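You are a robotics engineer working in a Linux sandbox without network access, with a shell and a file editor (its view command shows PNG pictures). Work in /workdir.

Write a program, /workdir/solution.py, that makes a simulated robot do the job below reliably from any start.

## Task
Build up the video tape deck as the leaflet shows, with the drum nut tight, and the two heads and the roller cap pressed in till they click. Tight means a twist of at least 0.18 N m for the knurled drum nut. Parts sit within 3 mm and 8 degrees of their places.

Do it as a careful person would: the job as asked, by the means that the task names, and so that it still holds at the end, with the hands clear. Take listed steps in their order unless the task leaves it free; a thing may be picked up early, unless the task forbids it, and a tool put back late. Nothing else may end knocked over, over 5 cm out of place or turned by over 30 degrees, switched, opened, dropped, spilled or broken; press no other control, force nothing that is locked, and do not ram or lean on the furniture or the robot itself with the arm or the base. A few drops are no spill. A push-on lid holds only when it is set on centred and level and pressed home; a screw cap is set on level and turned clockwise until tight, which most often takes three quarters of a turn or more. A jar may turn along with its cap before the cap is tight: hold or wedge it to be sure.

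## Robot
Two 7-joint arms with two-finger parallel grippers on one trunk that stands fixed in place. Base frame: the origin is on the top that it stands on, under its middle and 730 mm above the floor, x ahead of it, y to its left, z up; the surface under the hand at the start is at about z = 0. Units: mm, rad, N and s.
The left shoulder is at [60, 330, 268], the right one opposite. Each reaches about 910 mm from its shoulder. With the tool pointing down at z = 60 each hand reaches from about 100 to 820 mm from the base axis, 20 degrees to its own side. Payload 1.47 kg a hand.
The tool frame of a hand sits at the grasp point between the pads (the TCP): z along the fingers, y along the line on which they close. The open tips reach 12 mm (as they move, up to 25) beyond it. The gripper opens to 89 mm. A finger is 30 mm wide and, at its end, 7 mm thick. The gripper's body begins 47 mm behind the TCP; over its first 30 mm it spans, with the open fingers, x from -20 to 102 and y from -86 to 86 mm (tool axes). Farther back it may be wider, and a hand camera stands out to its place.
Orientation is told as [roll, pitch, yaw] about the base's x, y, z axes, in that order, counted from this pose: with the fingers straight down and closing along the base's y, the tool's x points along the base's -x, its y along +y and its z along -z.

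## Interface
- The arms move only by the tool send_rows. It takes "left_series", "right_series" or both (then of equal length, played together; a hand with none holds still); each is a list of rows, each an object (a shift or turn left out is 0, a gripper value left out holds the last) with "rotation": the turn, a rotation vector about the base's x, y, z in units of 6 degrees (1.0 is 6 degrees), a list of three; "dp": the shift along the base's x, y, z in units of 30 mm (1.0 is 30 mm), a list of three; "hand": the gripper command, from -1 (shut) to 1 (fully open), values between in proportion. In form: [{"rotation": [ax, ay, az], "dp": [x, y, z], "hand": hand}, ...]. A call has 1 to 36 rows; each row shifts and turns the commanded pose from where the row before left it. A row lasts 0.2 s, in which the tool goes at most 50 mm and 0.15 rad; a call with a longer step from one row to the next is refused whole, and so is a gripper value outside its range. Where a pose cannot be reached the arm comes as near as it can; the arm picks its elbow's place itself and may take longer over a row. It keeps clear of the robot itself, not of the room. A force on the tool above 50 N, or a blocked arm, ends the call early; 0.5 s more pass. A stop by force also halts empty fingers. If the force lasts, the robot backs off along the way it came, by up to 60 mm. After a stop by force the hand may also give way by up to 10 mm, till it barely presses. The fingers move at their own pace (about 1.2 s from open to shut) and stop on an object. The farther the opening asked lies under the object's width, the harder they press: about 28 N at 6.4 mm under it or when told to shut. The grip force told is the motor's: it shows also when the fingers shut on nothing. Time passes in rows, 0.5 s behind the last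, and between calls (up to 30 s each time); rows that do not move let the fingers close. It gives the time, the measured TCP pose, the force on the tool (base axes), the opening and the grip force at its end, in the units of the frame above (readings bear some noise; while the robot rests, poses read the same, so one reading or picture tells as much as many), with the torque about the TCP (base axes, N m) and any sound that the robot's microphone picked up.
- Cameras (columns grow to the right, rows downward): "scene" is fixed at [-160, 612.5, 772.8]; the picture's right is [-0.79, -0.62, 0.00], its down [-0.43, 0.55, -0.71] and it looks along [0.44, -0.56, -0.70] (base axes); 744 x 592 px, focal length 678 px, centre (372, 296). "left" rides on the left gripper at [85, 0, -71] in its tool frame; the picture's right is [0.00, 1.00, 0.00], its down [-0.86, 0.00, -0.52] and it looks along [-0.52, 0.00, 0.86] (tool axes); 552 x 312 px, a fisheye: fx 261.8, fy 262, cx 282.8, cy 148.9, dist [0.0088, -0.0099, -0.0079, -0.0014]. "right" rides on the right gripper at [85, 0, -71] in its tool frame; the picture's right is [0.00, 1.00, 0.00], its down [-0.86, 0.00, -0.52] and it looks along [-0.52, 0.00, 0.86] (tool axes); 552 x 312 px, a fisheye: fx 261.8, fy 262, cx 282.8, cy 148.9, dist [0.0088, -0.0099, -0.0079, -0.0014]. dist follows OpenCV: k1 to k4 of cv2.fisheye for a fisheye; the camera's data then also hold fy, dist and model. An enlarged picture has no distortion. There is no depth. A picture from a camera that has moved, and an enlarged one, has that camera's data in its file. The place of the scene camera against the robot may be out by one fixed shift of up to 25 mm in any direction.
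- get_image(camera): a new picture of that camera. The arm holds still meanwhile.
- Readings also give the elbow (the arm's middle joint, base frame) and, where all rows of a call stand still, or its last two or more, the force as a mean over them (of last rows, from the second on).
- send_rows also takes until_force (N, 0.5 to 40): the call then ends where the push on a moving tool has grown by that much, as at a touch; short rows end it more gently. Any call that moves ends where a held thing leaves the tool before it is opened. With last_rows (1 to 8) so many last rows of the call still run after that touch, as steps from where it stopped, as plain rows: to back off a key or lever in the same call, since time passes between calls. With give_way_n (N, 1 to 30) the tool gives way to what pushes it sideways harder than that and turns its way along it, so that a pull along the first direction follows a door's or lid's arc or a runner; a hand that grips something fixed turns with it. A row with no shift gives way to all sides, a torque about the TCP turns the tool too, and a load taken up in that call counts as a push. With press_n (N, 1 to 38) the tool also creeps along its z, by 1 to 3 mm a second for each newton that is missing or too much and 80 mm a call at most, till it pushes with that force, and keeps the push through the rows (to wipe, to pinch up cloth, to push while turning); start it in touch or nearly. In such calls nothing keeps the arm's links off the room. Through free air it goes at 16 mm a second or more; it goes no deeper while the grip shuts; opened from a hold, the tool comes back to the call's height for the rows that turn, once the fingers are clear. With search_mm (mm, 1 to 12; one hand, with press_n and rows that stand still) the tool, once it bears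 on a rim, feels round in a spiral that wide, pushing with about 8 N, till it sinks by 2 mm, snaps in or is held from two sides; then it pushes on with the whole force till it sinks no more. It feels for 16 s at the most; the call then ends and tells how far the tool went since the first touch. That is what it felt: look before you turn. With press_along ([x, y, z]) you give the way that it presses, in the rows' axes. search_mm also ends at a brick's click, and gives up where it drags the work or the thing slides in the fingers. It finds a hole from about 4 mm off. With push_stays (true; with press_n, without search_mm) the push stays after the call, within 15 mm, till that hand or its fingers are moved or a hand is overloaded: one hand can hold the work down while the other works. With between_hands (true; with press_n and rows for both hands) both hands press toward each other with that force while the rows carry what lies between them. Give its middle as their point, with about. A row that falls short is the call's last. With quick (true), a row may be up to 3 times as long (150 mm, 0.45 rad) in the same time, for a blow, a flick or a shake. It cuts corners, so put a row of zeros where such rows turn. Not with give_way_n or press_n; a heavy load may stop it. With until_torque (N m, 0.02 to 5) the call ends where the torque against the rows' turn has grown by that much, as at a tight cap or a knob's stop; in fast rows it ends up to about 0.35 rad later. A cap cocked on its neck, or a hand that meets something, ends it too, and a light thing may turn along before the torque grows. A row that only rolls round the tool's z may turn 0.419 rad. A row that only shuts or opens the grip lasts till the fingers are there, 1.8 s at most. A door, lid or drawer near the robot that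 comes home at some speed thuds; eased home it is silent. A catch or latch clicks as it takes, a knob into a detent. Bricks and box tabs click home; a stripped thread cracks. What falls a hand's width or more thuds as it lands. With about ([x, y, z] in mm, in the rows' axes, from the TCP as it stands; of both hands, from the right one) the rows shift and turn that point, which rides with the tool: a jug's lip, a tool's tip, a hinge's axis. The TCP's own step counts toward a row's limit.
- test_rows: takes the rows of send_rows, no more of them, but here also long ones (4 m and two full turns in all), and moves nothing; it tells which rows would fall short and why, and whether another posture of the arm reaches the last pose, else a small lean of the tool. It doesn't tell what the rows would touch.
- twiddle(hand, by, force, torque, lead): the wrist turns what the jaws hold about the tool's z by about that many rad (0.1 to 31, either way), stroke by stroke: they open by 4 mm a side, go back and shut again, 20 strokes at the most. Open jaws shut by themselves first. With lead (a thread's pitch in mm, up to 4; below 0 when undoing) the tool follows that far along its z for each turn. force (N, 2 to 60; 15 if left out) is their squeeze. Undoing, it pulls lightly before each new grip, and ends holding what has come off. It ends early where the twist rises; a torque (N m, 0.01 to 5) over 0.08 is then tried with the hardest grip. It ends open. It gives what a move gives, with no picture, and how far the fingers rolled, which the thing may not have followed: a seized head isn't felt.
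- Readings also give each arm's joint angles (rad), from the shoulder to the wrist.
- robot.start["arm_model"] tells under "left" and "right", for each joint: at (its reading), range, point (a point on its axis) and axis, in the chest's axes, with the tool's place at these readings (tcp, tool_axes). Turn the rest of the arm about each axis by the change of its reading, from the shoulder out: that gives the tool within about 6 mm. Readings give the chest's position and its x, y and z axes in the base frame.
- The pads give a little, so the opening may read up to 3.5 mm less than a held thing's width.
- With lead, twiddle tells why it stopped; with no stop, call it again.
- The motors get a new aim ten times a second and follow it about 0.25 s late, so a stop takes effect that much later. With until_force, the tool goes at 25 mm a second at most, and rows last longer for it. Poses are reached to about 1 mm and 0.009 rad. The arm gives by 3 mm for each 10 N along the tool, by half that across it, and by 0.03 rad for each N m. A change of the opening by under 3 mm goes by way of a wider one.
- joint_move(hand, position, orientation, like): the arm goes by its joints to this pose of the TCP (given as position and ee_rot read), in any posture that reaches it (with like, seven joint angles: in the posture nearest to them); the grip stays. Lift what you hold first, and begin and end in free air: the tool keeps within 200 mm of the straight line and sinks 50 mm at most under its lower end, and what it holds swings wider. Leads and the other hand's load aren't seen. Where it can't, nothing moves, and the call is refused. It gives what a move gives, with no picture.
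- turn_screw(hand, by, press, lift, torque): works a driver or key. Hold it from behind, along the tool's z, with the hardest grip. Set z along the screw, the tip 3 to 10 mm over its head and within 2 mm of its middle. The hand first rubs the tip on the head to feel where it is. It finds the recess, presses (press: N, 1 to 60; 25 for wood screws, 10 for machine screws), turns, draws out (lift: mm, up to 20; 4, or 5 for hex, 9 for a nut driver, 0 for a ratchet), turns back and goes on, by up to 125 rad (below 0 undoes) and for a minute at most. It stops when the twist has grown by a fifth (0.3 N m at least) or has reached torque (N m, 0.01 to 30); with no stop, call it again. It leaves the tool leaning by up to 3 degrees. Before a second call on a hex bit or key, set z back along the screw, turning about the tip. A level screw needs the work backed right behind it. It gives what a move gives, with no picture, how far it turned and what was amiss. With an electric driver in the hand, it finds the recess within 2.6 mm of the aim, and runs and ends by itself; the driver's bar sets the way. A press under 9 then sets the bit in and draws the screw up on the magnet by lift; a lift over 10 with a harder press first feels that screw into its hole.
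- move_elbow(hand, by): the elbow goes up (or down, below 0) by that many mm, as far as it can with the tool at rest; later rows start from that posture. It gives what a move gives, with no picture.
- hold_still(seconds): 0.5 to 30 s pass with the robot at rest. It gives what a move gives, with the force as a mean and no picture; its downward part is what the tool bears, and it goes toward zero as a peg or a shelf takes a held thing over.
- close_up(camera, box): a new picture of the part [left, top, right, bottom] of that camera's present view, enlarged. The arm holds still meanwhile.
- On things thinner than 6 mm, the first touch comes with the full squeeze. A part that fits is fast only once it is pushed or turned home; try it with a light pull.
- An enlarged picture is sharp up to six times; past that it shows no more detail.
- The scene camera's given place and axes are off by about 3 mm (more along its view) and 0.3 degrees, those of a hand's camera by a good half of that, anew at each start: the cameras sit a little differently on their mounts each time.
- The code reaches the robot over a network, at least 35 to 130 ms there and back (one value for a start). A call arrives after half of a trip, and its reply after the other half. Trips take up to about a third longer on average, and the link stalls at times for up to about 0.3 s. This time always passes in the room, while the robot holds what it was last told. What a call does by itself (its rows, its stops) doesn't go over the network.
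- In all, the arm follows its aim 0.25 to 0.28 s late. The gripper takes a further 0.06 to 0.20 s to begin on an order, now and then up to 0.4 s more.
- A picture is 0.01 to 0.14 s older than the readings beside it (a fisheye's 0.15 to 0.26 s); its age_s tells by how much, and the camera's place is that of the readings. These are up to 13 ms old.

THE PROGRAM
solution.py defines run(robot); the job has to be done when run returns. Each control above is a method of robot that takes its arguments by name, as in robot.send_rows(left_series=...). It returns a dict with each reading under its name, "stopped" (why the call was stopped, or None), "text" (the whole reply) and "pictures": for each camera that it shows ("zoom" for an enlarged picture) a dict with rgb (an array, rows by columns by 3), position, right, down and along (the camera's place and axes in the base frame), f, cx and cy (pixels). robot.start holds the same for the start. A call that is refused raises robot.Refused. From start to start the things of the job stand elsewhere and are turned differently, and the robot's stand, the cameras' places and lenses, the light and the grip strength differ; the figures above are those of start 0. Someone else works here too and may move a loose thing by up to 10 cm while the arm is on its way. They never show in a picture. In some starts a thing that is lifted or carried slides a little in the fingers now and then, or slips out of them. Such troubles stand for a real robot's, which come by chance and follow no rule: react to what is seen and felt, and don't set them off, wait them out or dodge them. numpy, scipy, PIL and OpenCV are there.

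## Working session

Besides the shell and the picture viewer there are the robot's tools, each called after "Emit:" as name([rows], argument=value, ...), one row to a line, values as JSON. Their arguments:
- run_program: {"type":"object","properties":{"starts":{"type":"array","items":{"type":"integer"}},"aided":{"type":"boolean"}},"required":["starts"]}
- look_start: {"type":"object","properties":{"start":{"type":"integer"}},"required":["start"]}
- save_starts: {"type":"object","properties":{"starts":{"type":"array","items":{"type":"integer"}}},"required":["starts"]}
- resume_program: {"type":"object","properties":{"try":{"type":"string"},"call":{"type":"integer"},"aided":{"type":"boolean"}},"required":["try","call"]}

Start 0 reads:
time: 0.0
left_position: [377.7, 267.2, 360.7]
left_ee_rot: [0.0, -0.002, 0.0]
left_force: [-0.3, 0.1, -0.2]
left_ft_torque: [-0.03, -0.01, -0.03]
left_width: 88.7
left_finger_force: 0.1
left_joint angles: [1.445, -0.871, -0.742, 2.1, -0.553, 1.733, -2.328]
left_elbow: [70.0, 534.1, 489.4]
right_position: [456.0, -79.8, 252.2]
right_ee_rot: [0.0, 0.0, 0.0]
right_force: [0.1, 0.6, 0.4]
right_ft_torque: [0.0, -0.02, 0.03]
right_width: 88.8
right_finger_force: 0.1
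right_joint angles: [0.464, -0.019, 0.098, 1.993, 0.002, 1.168, -2.58]
right_elbow: [100.4, -305.2, 562.3]
chest position: [0.0, -0.1, 268.0]
chest axes: [[1.0, -0.0004, 0.0], [0.0004, 1.0, 0.0], [0.0, 0.0, 1.0]]
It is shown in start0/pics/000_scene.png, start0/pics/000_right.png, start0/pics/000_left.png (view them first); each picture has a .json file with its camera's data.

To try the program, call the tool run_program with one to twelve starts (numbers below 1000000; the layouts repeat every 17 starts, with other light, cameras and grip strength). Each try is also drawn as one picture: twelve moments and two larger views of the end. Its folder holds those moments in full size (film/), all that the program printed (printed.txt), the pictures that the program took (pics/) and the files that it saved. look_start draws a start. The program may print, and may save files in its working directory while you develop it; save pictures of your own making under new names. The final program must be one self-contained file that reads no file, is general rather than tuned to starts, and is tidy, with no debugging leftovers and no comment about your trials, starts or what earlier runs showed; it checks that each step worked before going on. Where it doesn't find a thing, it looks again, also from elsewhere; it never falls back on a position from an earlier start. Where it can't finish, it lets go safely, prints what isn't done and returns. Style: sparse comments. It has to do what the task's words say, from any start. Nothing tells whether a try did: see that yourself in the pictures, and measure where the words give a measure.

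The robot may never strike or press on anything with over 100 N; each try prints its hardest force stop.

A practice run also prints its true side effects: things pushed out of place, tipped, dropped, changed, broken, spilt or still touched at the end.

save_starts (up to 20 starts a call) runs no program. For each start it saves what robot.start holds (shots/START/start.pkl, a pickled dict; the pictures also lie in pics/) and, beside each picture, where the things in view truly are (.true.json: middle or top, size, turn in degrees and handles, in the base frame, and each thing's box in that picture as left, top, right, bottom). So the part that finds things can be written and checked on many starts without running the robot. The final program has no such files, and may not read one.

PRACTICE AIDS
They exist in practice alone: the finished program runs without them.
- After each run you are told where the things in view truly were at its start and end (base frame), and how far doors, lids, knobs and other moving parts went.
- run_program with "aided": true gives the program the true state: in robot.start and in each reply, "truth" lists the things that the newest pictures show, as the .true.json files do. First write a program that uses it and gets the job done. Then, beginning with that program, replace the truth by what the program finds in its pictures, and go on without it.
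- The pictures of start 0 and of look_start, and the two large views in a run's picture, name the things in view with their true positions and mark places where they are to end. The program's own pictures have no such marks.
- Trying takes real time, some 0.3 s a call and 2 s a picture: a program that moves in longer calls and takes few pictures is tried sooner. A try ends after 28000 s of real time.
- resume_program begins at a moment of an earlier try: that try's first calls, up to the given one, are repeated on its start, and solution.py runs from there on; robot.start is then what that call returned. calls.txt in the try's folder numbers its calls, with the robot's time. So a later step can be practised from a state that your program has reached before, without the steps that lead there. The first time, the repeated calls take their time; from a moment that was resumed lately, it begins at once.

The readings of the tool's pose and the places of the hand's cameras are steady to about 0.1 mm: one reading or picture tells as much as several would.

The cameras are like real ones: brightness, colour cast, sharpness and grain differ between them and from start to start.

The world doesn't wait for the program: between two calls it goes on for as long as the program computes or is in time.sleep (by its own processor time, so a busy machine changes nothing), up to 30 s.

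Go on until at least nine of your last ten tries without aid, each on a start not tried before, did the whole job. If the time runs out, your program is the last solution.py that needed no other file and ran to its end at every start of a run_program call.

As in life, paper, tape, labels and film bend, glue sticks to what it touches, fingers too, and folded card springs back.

```bash
cd /workdir; ls -laR . | head -50; cat start0/pics/*.json; nproc; free -g; python3 -V
```

```text
.:
total 16
drwxr-xr-x  4 agent agent 4096 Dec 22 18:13 .
drwxr-xr-x 22 root  root  4096 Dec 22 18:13 ..
drwxr-xr-x  2 agent agent 4096 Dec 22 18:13 pics
drwxr-xr-x  3 agent agent 4096 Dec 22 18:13 start0

./pics:
total 8
drwxr-xr-x 2 agent agent 4096 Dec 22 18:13 .
drwxr-xr-x 4 agent agent 4096 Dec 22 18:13 ..

./start0:
total 12
drwxr-xr-x 3 agent agent 4096 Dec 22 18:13 .
drwxr-xr-x 4 agent agent 4096 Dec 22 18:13 ..
drwxr-xr-x 2 agent agent 4096 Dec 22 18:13 pics

./start0/pics:
total 1084
drwxr-xr-x 2 agent agent   4096 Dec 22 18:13 .
drwxr-xr-x 3 agent agent   4096 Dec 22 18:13 ..
-rw-r--r-- 1 agent agent    272 Jan  1  1970 000_left.json
-rw-r--r-- 1 agent agent 257829 Jan  1  1970 000_left.png
-rw-r--r-- 1 agent agent    271 Jan  1  1970 000_right.json
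-rw-r--r-- 1 agent agent 252644 Jan  1  1970 000_right.png
-rw-r--r-- 1 agent agent    197 Jan  1  1970 000_scene.json
-rw-r--r-- 1 agent agent 577325 Jan  1  1970 000_scene.png
{"position": [292.2, 267.3, 430.5], "right": [0.0009, 1.0, -0.0005], "down": [0.8549, -0.0006, 0.5188], "along": [0.5188, -0.0009, -0.8549], "f": 261.8, "cx": 282.8, "cy": 148.9, "fy": 262.0, "dist": [0.0088, -0.0099, -0.0079, -0.0014], "model": "fisheye", "age_s": 0.246}{"position": [370.9, -80.7, 323.3], "right": [0.0023, 1.0, -0.0012], "down": [0.8561, -0.0014, 0.5168], "along": [0.5168, -0.0022, -0.8561], "f": 261.8, "cx": 282.8, "cy": 148.9, "fy": 262.0, "dist": [0.0088, -0.0099, -0.0079, -0.0014], "model": "fisheye", "age_s": 0.23}{"position": [-160.0, 612.5, 772.8], "right": [-0.7866, -0.6174, 0.0], "down": [-0.4324, 0.5509, -0.7139], "along": [0.4408, -0.5616, -0.7003], "f": 678.0, "cx": 372.0, "cy": 296.0, "age_s": 0.025}2
               total        used        free      shared  buff/cache   available
Mem:               3           0           3           0           0           3
Swap:              0           0           0
Python 3.13.15
```

View /workdir/start0/pics/000_scene.png

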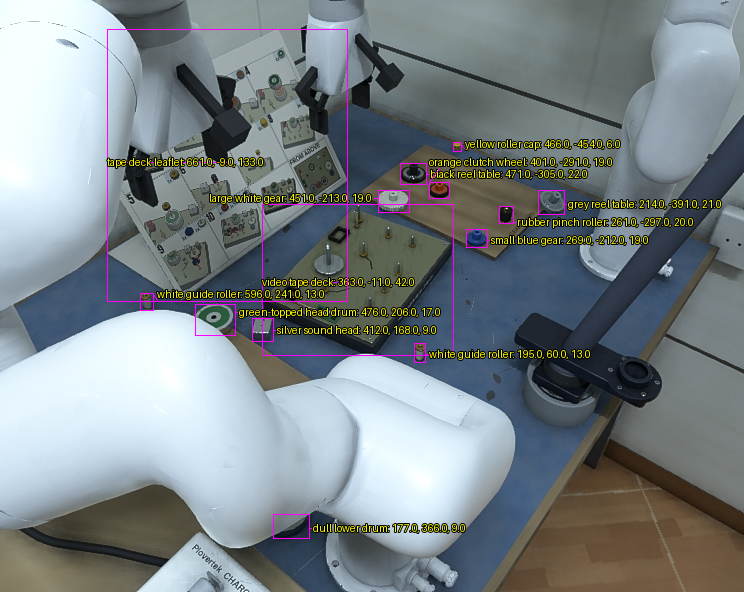

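View /workdir/start0/pics/000_right.png

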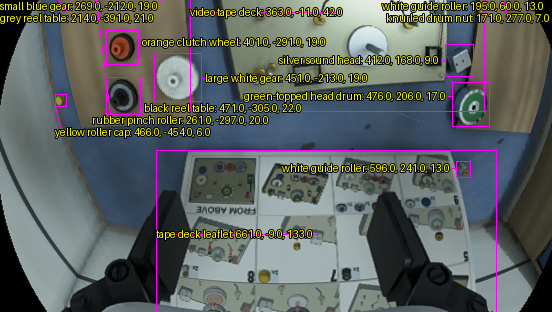

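View /workdir/start0/pics/000_left.png

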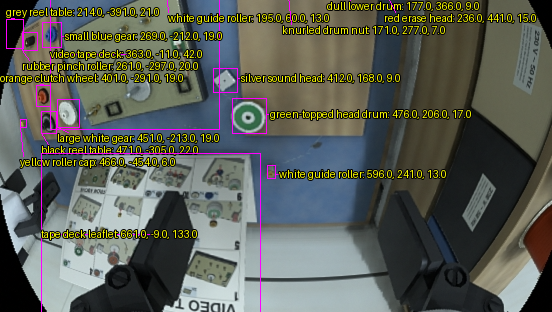

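Emit:
save_starts(starts=[0,1,2,3,4,5,6,7,8,9,10,11,12,13,14,15,16])

```text
shots/0: start.pkl, pics/000_scene.true.json, pics/000_right.true.json, pics/000_left.true.json
shots/1: start.pkl, pics/000_scene.true.json, pics/000_right.true.json, pics/000_left.true.json
shots/2: start.pkl, pics/000_scene.true.json, pics/000_right.true.json, pics/000_left.true.json
shots/3: start.pkl, pics/000_scene.true.json, pics/000_right.true.json, pics/000_left.true.json
shots/4: start.pkl, pics/000_scene.true.json, pics/000_right.true.json, pics/000_left.true.json
shots/5: start.pkl, pics/000_scene.true.json, pics/000_right.true.json, pics/000_left.true.json
shots/6: start.pkl, pics/000_scene.true.json, pics/000_right.true.json, pics/000_left.true.json
shots/7: start.pkl, pics/000_scene.true.json, pics/000_right.true.json, pics/000_left.true.json
shots/8: start.pkl, pics/000_scene.true.json, pics/000_right.true.json, pics/000_left.true.json
shots/9: start.pkl, pics/000_scene.true.json, pics/000_right.true.json, pics/000_left.true.json
shots/10: start.pkl, pics/000_scene.true.json, pics/000_right.true.json, pics/000_left.true.json
shots/11: start.pkl, pics/000_scene.true.json, pics/000_right.true.json, pics/000_left.true.json
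shots/12: start.pkl, pics/000_scene.true.json, pics/000_right.true.json, pics/000_left.true.json
shots/13: start.pkl, pics/000_scene.true.json, pics/000_right.true.json, pics/000_left.true.json
shots/14: start.pkl, pics/000_scene.true.json, pics/000_right.true.json, pics/000_left.true.json
shots/15: start.pkl, pics/000_scene.true.json, pics/000_right.true.json, pics/000_left.true.json
shots/16: start.pkl, pics/000_scene.true.json, pics/000_right.true.json, pics/000_left.true.json
```

```bash
cd /workdir; ls -R shots/0; cat shots/0/pics/000_scene.true.json; echo; cat shots/0/pics/000_left.true.json; echo; python3 -c "
import pickle
d=pickle.load(open('shots/0/start.pkl','rb'))
for k,v in d.items():
    if k=='pictures':
        for c,p in v.items(): print(c,{a:(b if a!='rgb' else b.shape) for a,b in p.items()})
    else: print(k,':',v)
"; pip list 2>/dev/null
```

```text
shots/0:
pics
start.pkl

shots/0/pics:
000_left.json
000_left.png
000_left.true.json
000_right.json
000_right.png
000_right.true.json
000_scene.json
000_scene.png
000_scene.true.json
{"time_s": 0.0, "things": [{"name": "video tape deck", "centre": [363.0, -11.0, 42.0], "size": [270.0, 200.0, 83.0], "yaw": -82.0, "tilt": 0, "foot_top_z": [0.0, 83.0], "box": [262, 204, 453, 355]}, {"name": "large white gear", "centre": [451.0, -213.0, 19.0], "size": [55.0, 55.0, 20.0], "yaw": -77.0, "tilt": 0, "foot_top_z": [9.0, 29.0], "box": [378, 190, 409, 212]}, {"name": "small blue gear", "centre": [269.0, -212.0, 19.0], "size": [33.0, 33.0, 20.0], "yaw": -103.0, "tilt": 0, "foot_top_z": [9.0, 29.0], "box": [466, 229, 487, 247]}, {"name": "grey reel table", "centre": [214.0, -391.0, 21.0], "size": [50.0, 50.0, 26.0], "yaw": -143.0, "tilt": 20, "foot_top_z": [-3.0, 45.0], "box": [538, 190, 564, 214]}, {"name": "black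 reel table", "centre": [471.0, -305.0, 22.0], "size": [50.0, 50.0, 26.0], "yaw": 95.0, "tilt": 0, "foot_top_z": [9.0, 35.0], "box": [400, 163, 426, 184]}, {"name": "orange clutch wheel", "centre": [401.0, -291.0, 19.0], "size": [38.0, 38.0, 20.0], "yaw": 106.0, "tilt": 0, "foot_top_z": [9.0, 29.0], "box": [429, 182, 449, 198]}, {"name": "dull lower drum", "centre": [177.0, 366.0, 9.0], "size": [58.0, 58.0, 18.0], "yaw": -174.0, "tilt": 0, "foot_top_z": [0.0, 18.0], "box": [273, 514, 309, 538]}, {"name": "green-topped head drum", "centre": [476.0, 206.0, 17.0], "size": [58.0, 58.0, 16.0], "yaw": -17.0, "tilt": 0, "foot_top_z": [9.0, 25.0], "box": [195, 304, 235, 335]}, {"name": "white guide roller", "centre": [596.0, 241.0, 13.0], "size": [15.0, 15.0, 25.0], "yaw": 17.0, "tilt": 0, "foot_top_z": [0.0, 25.0], "box": [140, 293, 153, 310]}, {"name": "white guide roller", "centre": [195.0, 60.0, 13.0], "size": [15.0, 15.0, 25.0], "yaw": 94.0, "tilt": 0, "foot_top_z": [0.0, 25.0], "box": [414, 343, 425, 362]}, {"name": "rubber pinch roller", "centre": [261.0, -297.0, 20.0], "size": [22.0, 21.0, 22.0], "yaw": 78.0, "tilt": 0, "foot_top_z": [9.0, 31.0], "box": [499, 206, 513, 223]}, {"name": "knurled drum nut", "centre": [171.0, 277.0, 7.0], "size": [27.0, 26.0, 14.0], "yaw": 60.0, "tilt": 0, "foot_top_z": [0.0, 14.0]}, {"name": "red erase head", "centre": [236.0, 441.0, 15.0], "size": [14.0, 18.0, 30.0], "yaw": 173.0, "tilt": 0, "foot_top_z": [0.0, 30.0]}, {"name": "silver sound head", "centre": [412.0, 168.0, 9.0], "size": [26.0, 18.0, 30.0], "yaw": -146.0, "tilt": 90, "foot_top_z": [0.0, 18.0], "box": [252, 318, 273, 341]}, {"name": "yellow roller cap", "centre": [466.0, -454.0, 6.0], "size": [16.0, 16.0, 12.0], "yaw": -89.0, "tilt": 0, "foot_top_z": [0.0, 12.0], "box": [453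, 142, 461, 151]}, {"name": "tape deck leaflet", "centre": [661.0, -9.0, 133.0], "size": [420.0, 193.0, 265.0], "yaw": -89.0, "tilt": 0, "foot_top_z": [0.0, 265.0], "box": [107, 29, 347, 301]}]}
{"time_s": 0.0, "things": [{"name": "video tape deck", "centre": [363.0, -11.0, 42.0], "size": [270.0, 200.0, 83.0], "yaw": -82.0, "tilt": 0, "foot_top_z": [0.0, 83.0], "box": [50, -21, 219, 129]}, {"name": "large white gear", "centre": [451.0, -213.0, 19.0], "size": [55.0, 55.0, 20.0], "yaw": -77.0, "tilt": 0, "foot_top_z": [9.0, 29.0], "box": [57, 99, 79, 127]}, {"name": "small blue gear", "centre": [269.0, -212.0, 19.0], "size": [33.0, 33.0, 20.0], "yaw": -103.0, "tilt": 0, "foot_top_z": [9.0, 29.0], "box": [42, 22, 61, 47]}, {"name": "grey reel table", "centre": [214.0, -391.0, 21.0], "size": [50.0, 50.0, 26.0], "yaw": -143.0, "tilt": 20, "foot_top_z": [-3.0, 45.0], "box": [6, 19, 23, 48]}, {"name": "black reel table", "centre": [471.0, -305.0, 22.0], "size": [50.0, 50.0, 26.0], "yaw": 95.0, "tilt": 0, "foot_top_z": [9.0, 35.0], "box": [41, 111, 56, 133]}, {"name": "orange clutch wheel", "centre": [401.0, -291.0, 19.0], "size": [38.0, 38.0, 20.0], "yaw": 106.0, "tilt": 0, "foot_top_z": [9.0, 29.0], "box": [36, 85, 50, 106]}, {"name": "dull lower drum", "centre": [177.0, 366.0, 9.0], "size": [58.0, 58.0, 18.0], "yaw": -174.0, "tilt": 0, "foot_top_z": [0.0, 18.0], "box": [327, -80, 374, -39]}, {"name": "green-topped head drum", "centre": [476.0, 206.0, 17.0], "size": [58.0, 58.0, 16.0], "yaw": -17.0, "tilt": 0, "foot_top_z": [9.0, 25.0], "box": [232, 98, 266, 133]}, {"name": "white guide roller", "centre": [596.0, 241.0, 13.0], "size": [15.0, 15.0, 25.0], "yaw": 17.0, "tilt": 0, "foot_top_z": [0.0, 25.0], "box": [267, 165, 275, 178]}, {"name": "white guide roller", "centre": [195.0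, 60.0, 13.0], "size": [15.0, 15.0, 25.0], "yaw": 94.0, "tilt": 0, "foot_top_z": [0.0, 25.0], "box": [145, -47, 164, -31]}, {"name": "rubber pinch roller", "centre": [261.0, -297.0, 20.0], "size": [22.0, 21.0, 22.0], "yaw": 78.0, "tilt": 0, "foot_top_z": [9.0, 31.0], "box": [22, 32, 37, 50]}, {"name": "knurled drum nut", "centre": [171.0, 277.0, 7.0], "size": [27.0, 26.0, 14.0], "yaw": 60.0, "tilt": 0, "foot_top_z": [0.0, 14.0], "box": [282, -76, 300, -59]}, {"name": "red erase head", "centre": [236.0, 441.0, 15.0], "size": [14.0, 18.0, 30.0], "yaw": 173.0, "tilt": 0, "foot_top_z": [0.0, 30.0], "box": [384, -28, 407, -11]}, {"name": "silver sound head", "centre": [412.0, 168.0, 9.0], "size": [26.0, 18.0, 30.0], "yaw": -146.0, "tilt": 90, "foot_top_z": [0.0, 18.0], "box": [213, 68, 237, 92]}, {"name": "yellow roller cap", "centre": [466.0, -454.0, 6.0], "size": [16.0, 16.0, 12.0], "yaw": -89.0, "tilt": 0, "foot_top_z": [0.0, 12.0], "box": [20, 119, 26, 127]}, {"name": "tape deck leaflet", "centre": [661.0, -9.0, 133.0], "size": [420.0, 193.0, 265.0], "yaw": -89.0, "tilt": 0, "foot_top_z": [0.0, 265.0], "box": [41, 153, 260, 320]}]}
stopped : None
text : time: 0.0
left_position: [377.7, 267.2, 360.7]
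left_ee_rot: [0.0, -0.002, 0.0]
left_force: [-0.3, 0.1, -0.2]
left_ft_torque: [-0.03, -0.01, -0.03]
left_width: 88.7
left_finger_force: 0.1
left_joint angles: [1.445, -0.871, -0.742, 2.1, -0.553, 1.733, -2.328]
left_elbow: [70.0, 534.1, 489.4]
right_position: [456.0, -79.8, 252.2]
right_ee_rot: [0.0, 0.0, 0.0]
right_force: [0.1, 0.6, 0.4]
right_ft_torque: [0.0, -0.02, 0.03]
right_width: 88.8
right_finger_force: 0.1
right_joint angles: [0.464, -0.019, 0.098, 1.993, 0.002, 1.168, -2.58]
right_elbow: [100.4, -305.2, 562.3]
chest position: [0.0, -0.1, 268.0]
chest axes: [[1.0, -0.0004, 0.0], [0.0004, 1.0, 0.0], [0.0, 0.0, 1.0]]
time : 0.0
left_position : [377.7, 267.2, 360.7]
left_ee_rot : [0.0, -0.002, 0.0]
left_force : [-0.3, 0.1, -0.2]
left_ft_torque : [-0.03, -0.01, -0.03]
left_width : 88.7
left_finger_force : 0.1
left_joint angles : [1.445, -0.871, -0.742, 2.1, -0.553, 1.733, -2.328]
left_elbow : [70.0, 534.1, 489.4]
right_position : [456.0, -79.8, 252.2]
right_ee_rot : [0.0, 0.0, 0.0]
right_force : [0.1, 0.6, 0.4]
right_ft_torque : [0.0, -0.02, 0.03]
right_width : 88.8
right_finger_force : 0.1
right_joint angles : [0.464, -0.019, 0.098, 1.993, 0.002, 1.168, -2.58]
right_elbow : [100.4, -305.2, 562.3]
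chest position : [0.0, -0.1, 268.0]
chest axes : [[1.0, -0.0004, 0.0], [0.0004, 1.0, 0.0], [0.0, 0.0, 1.0]]
scene {'position': array([-160. ,  612.5,  772.8]), 'right': array([-0.7866, -0.6174,  0.    ]), 'down': array([-0.4324,  0.5509, -0.7139]), 'along': array([ 0.4408, -0.5616, -0.7003]), 'f': 678.0, 'cx': 372.0, 'cy': 296.0, 'age_s': 0.025, 'rgb': (592, 744, 3)}
right {'position': array([370.9, -80.7, 323.3]), 'right': array([ 0.0023,  1.    , -0.0012]), 'down': array([ 0.8561, -0.0014,  0.5168]), 'along': array([ 0.5168, -0.0022, -0.8561]), 'f': 261.8, 'cx': 282.8, 'cy': 148.9, 'fy': 262.0, 'dist': array([ 0.0088, -0.0099, -0.0079, -0.0014]), 'model': 'fisheye', 'age_s': 0.23, 'rgb': (312, 552, 3)}
left {'position': array([292.2, 267.3, 430.5]), 'right': array([ 9.e-04,  1.e+00, -5.e-04]), 'down': array([ 8.549e-01, -6.000e-04,  5.188e-01]), 'along': array([ 0.5188, -0.0009, -0.8549]), 'f': 261.8, 'cx': 282.8, 'cy': 148.9, 'fy': 262.0, 'dist': array([ 0.0088, -0.0099, -0.0079, -0.0014]), 'model': 'fisheye', 'age_s': 0.246, 'rgb': (312, 552, 3)}
arm_model : {'left': {'at': [1.44478, -0.8704, -0.74142, 2.09893, -0.55275, 1.73294, -2.32897], 'range': [[-3.05433, 3.05433], [-2.02458, 2.05949], [-3.05433, 3.05433], [-0.05236, 3.15905], [-3.05433, 3.05433], [-1.65806, 3.10669], [-3.05433, 3.05433]], 'point': [[60.0, 330.0, 0.0], [60.0, 330.0, 0.0], [31.8, 552.3, 188.9], [70.2, 532.0, 218.5], [324.7, 322.4, 339.2], [324.7, 322.4, 339.2], [377.2, 267.3, 242.3]], 'axis': [[0.0, 0.0, -1.0], [0.9921, 0.1257, 0.0], [0.0961, -0.7586, -0.6445], [0.6769, 0.5245, -0.5164], [-0.6788, 0.7162, -0.1624], [0.7256, 0.6881, 0.002], [-0.002, -0.0007, 1.0]], 'slides': [False, False, False, False, False, False, False], 'tcp': [377.5, 267.4, 92.5], 'tool_axes': [[-1.0, -0.0008, -0.002], [-0.0008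, 1.0, 0.0007], [0.002, 0.0007, -1.0]]}, 'right': {'at': [0.46478, -0.01902, 0.09826, 1.99247, 0.00192, 1.16815, -2.5789], 'range': [[-3.05433, 3.05433], [-2.02458, 2.05949], [-3.05433, 3.05433], [-0.05236, 3.15905], [-3.05433, 3.05433], [-1.65806, 3.10669], [-3.05433, 3.05433]], 'point': [[60.0, -330.0, 0.0], [60.0, -330.0, 0.0], [55.0, -332.5, 293.0], [99.4, -304.5, 294.0], [391.6, -120.2, 231.1], [391.6, -120.2, 231.1], [455.9, -79.7, 134.1]], 'axis': [[0.0, 0.0, 1.0], [-0.4482, 0.8939, 0.0], [-0.0171, -0.0086, 0.9998], [-0.5338, 0.8456, -0.0019], [0.7784, 0.4905, -0.3919], [-0.5331, 0.846, 0.0], [0.0, 0.0, -1.0]], 'slides': [False, False, False, False, False, False, False], 'tcp': [455.9, -79.7, -15.7], 'tool_axes': [[-1.0, 0.0004, 0.0], [0.0004, 1.0, 0.0], [0.0, 0.0, -1.0]]}}
```

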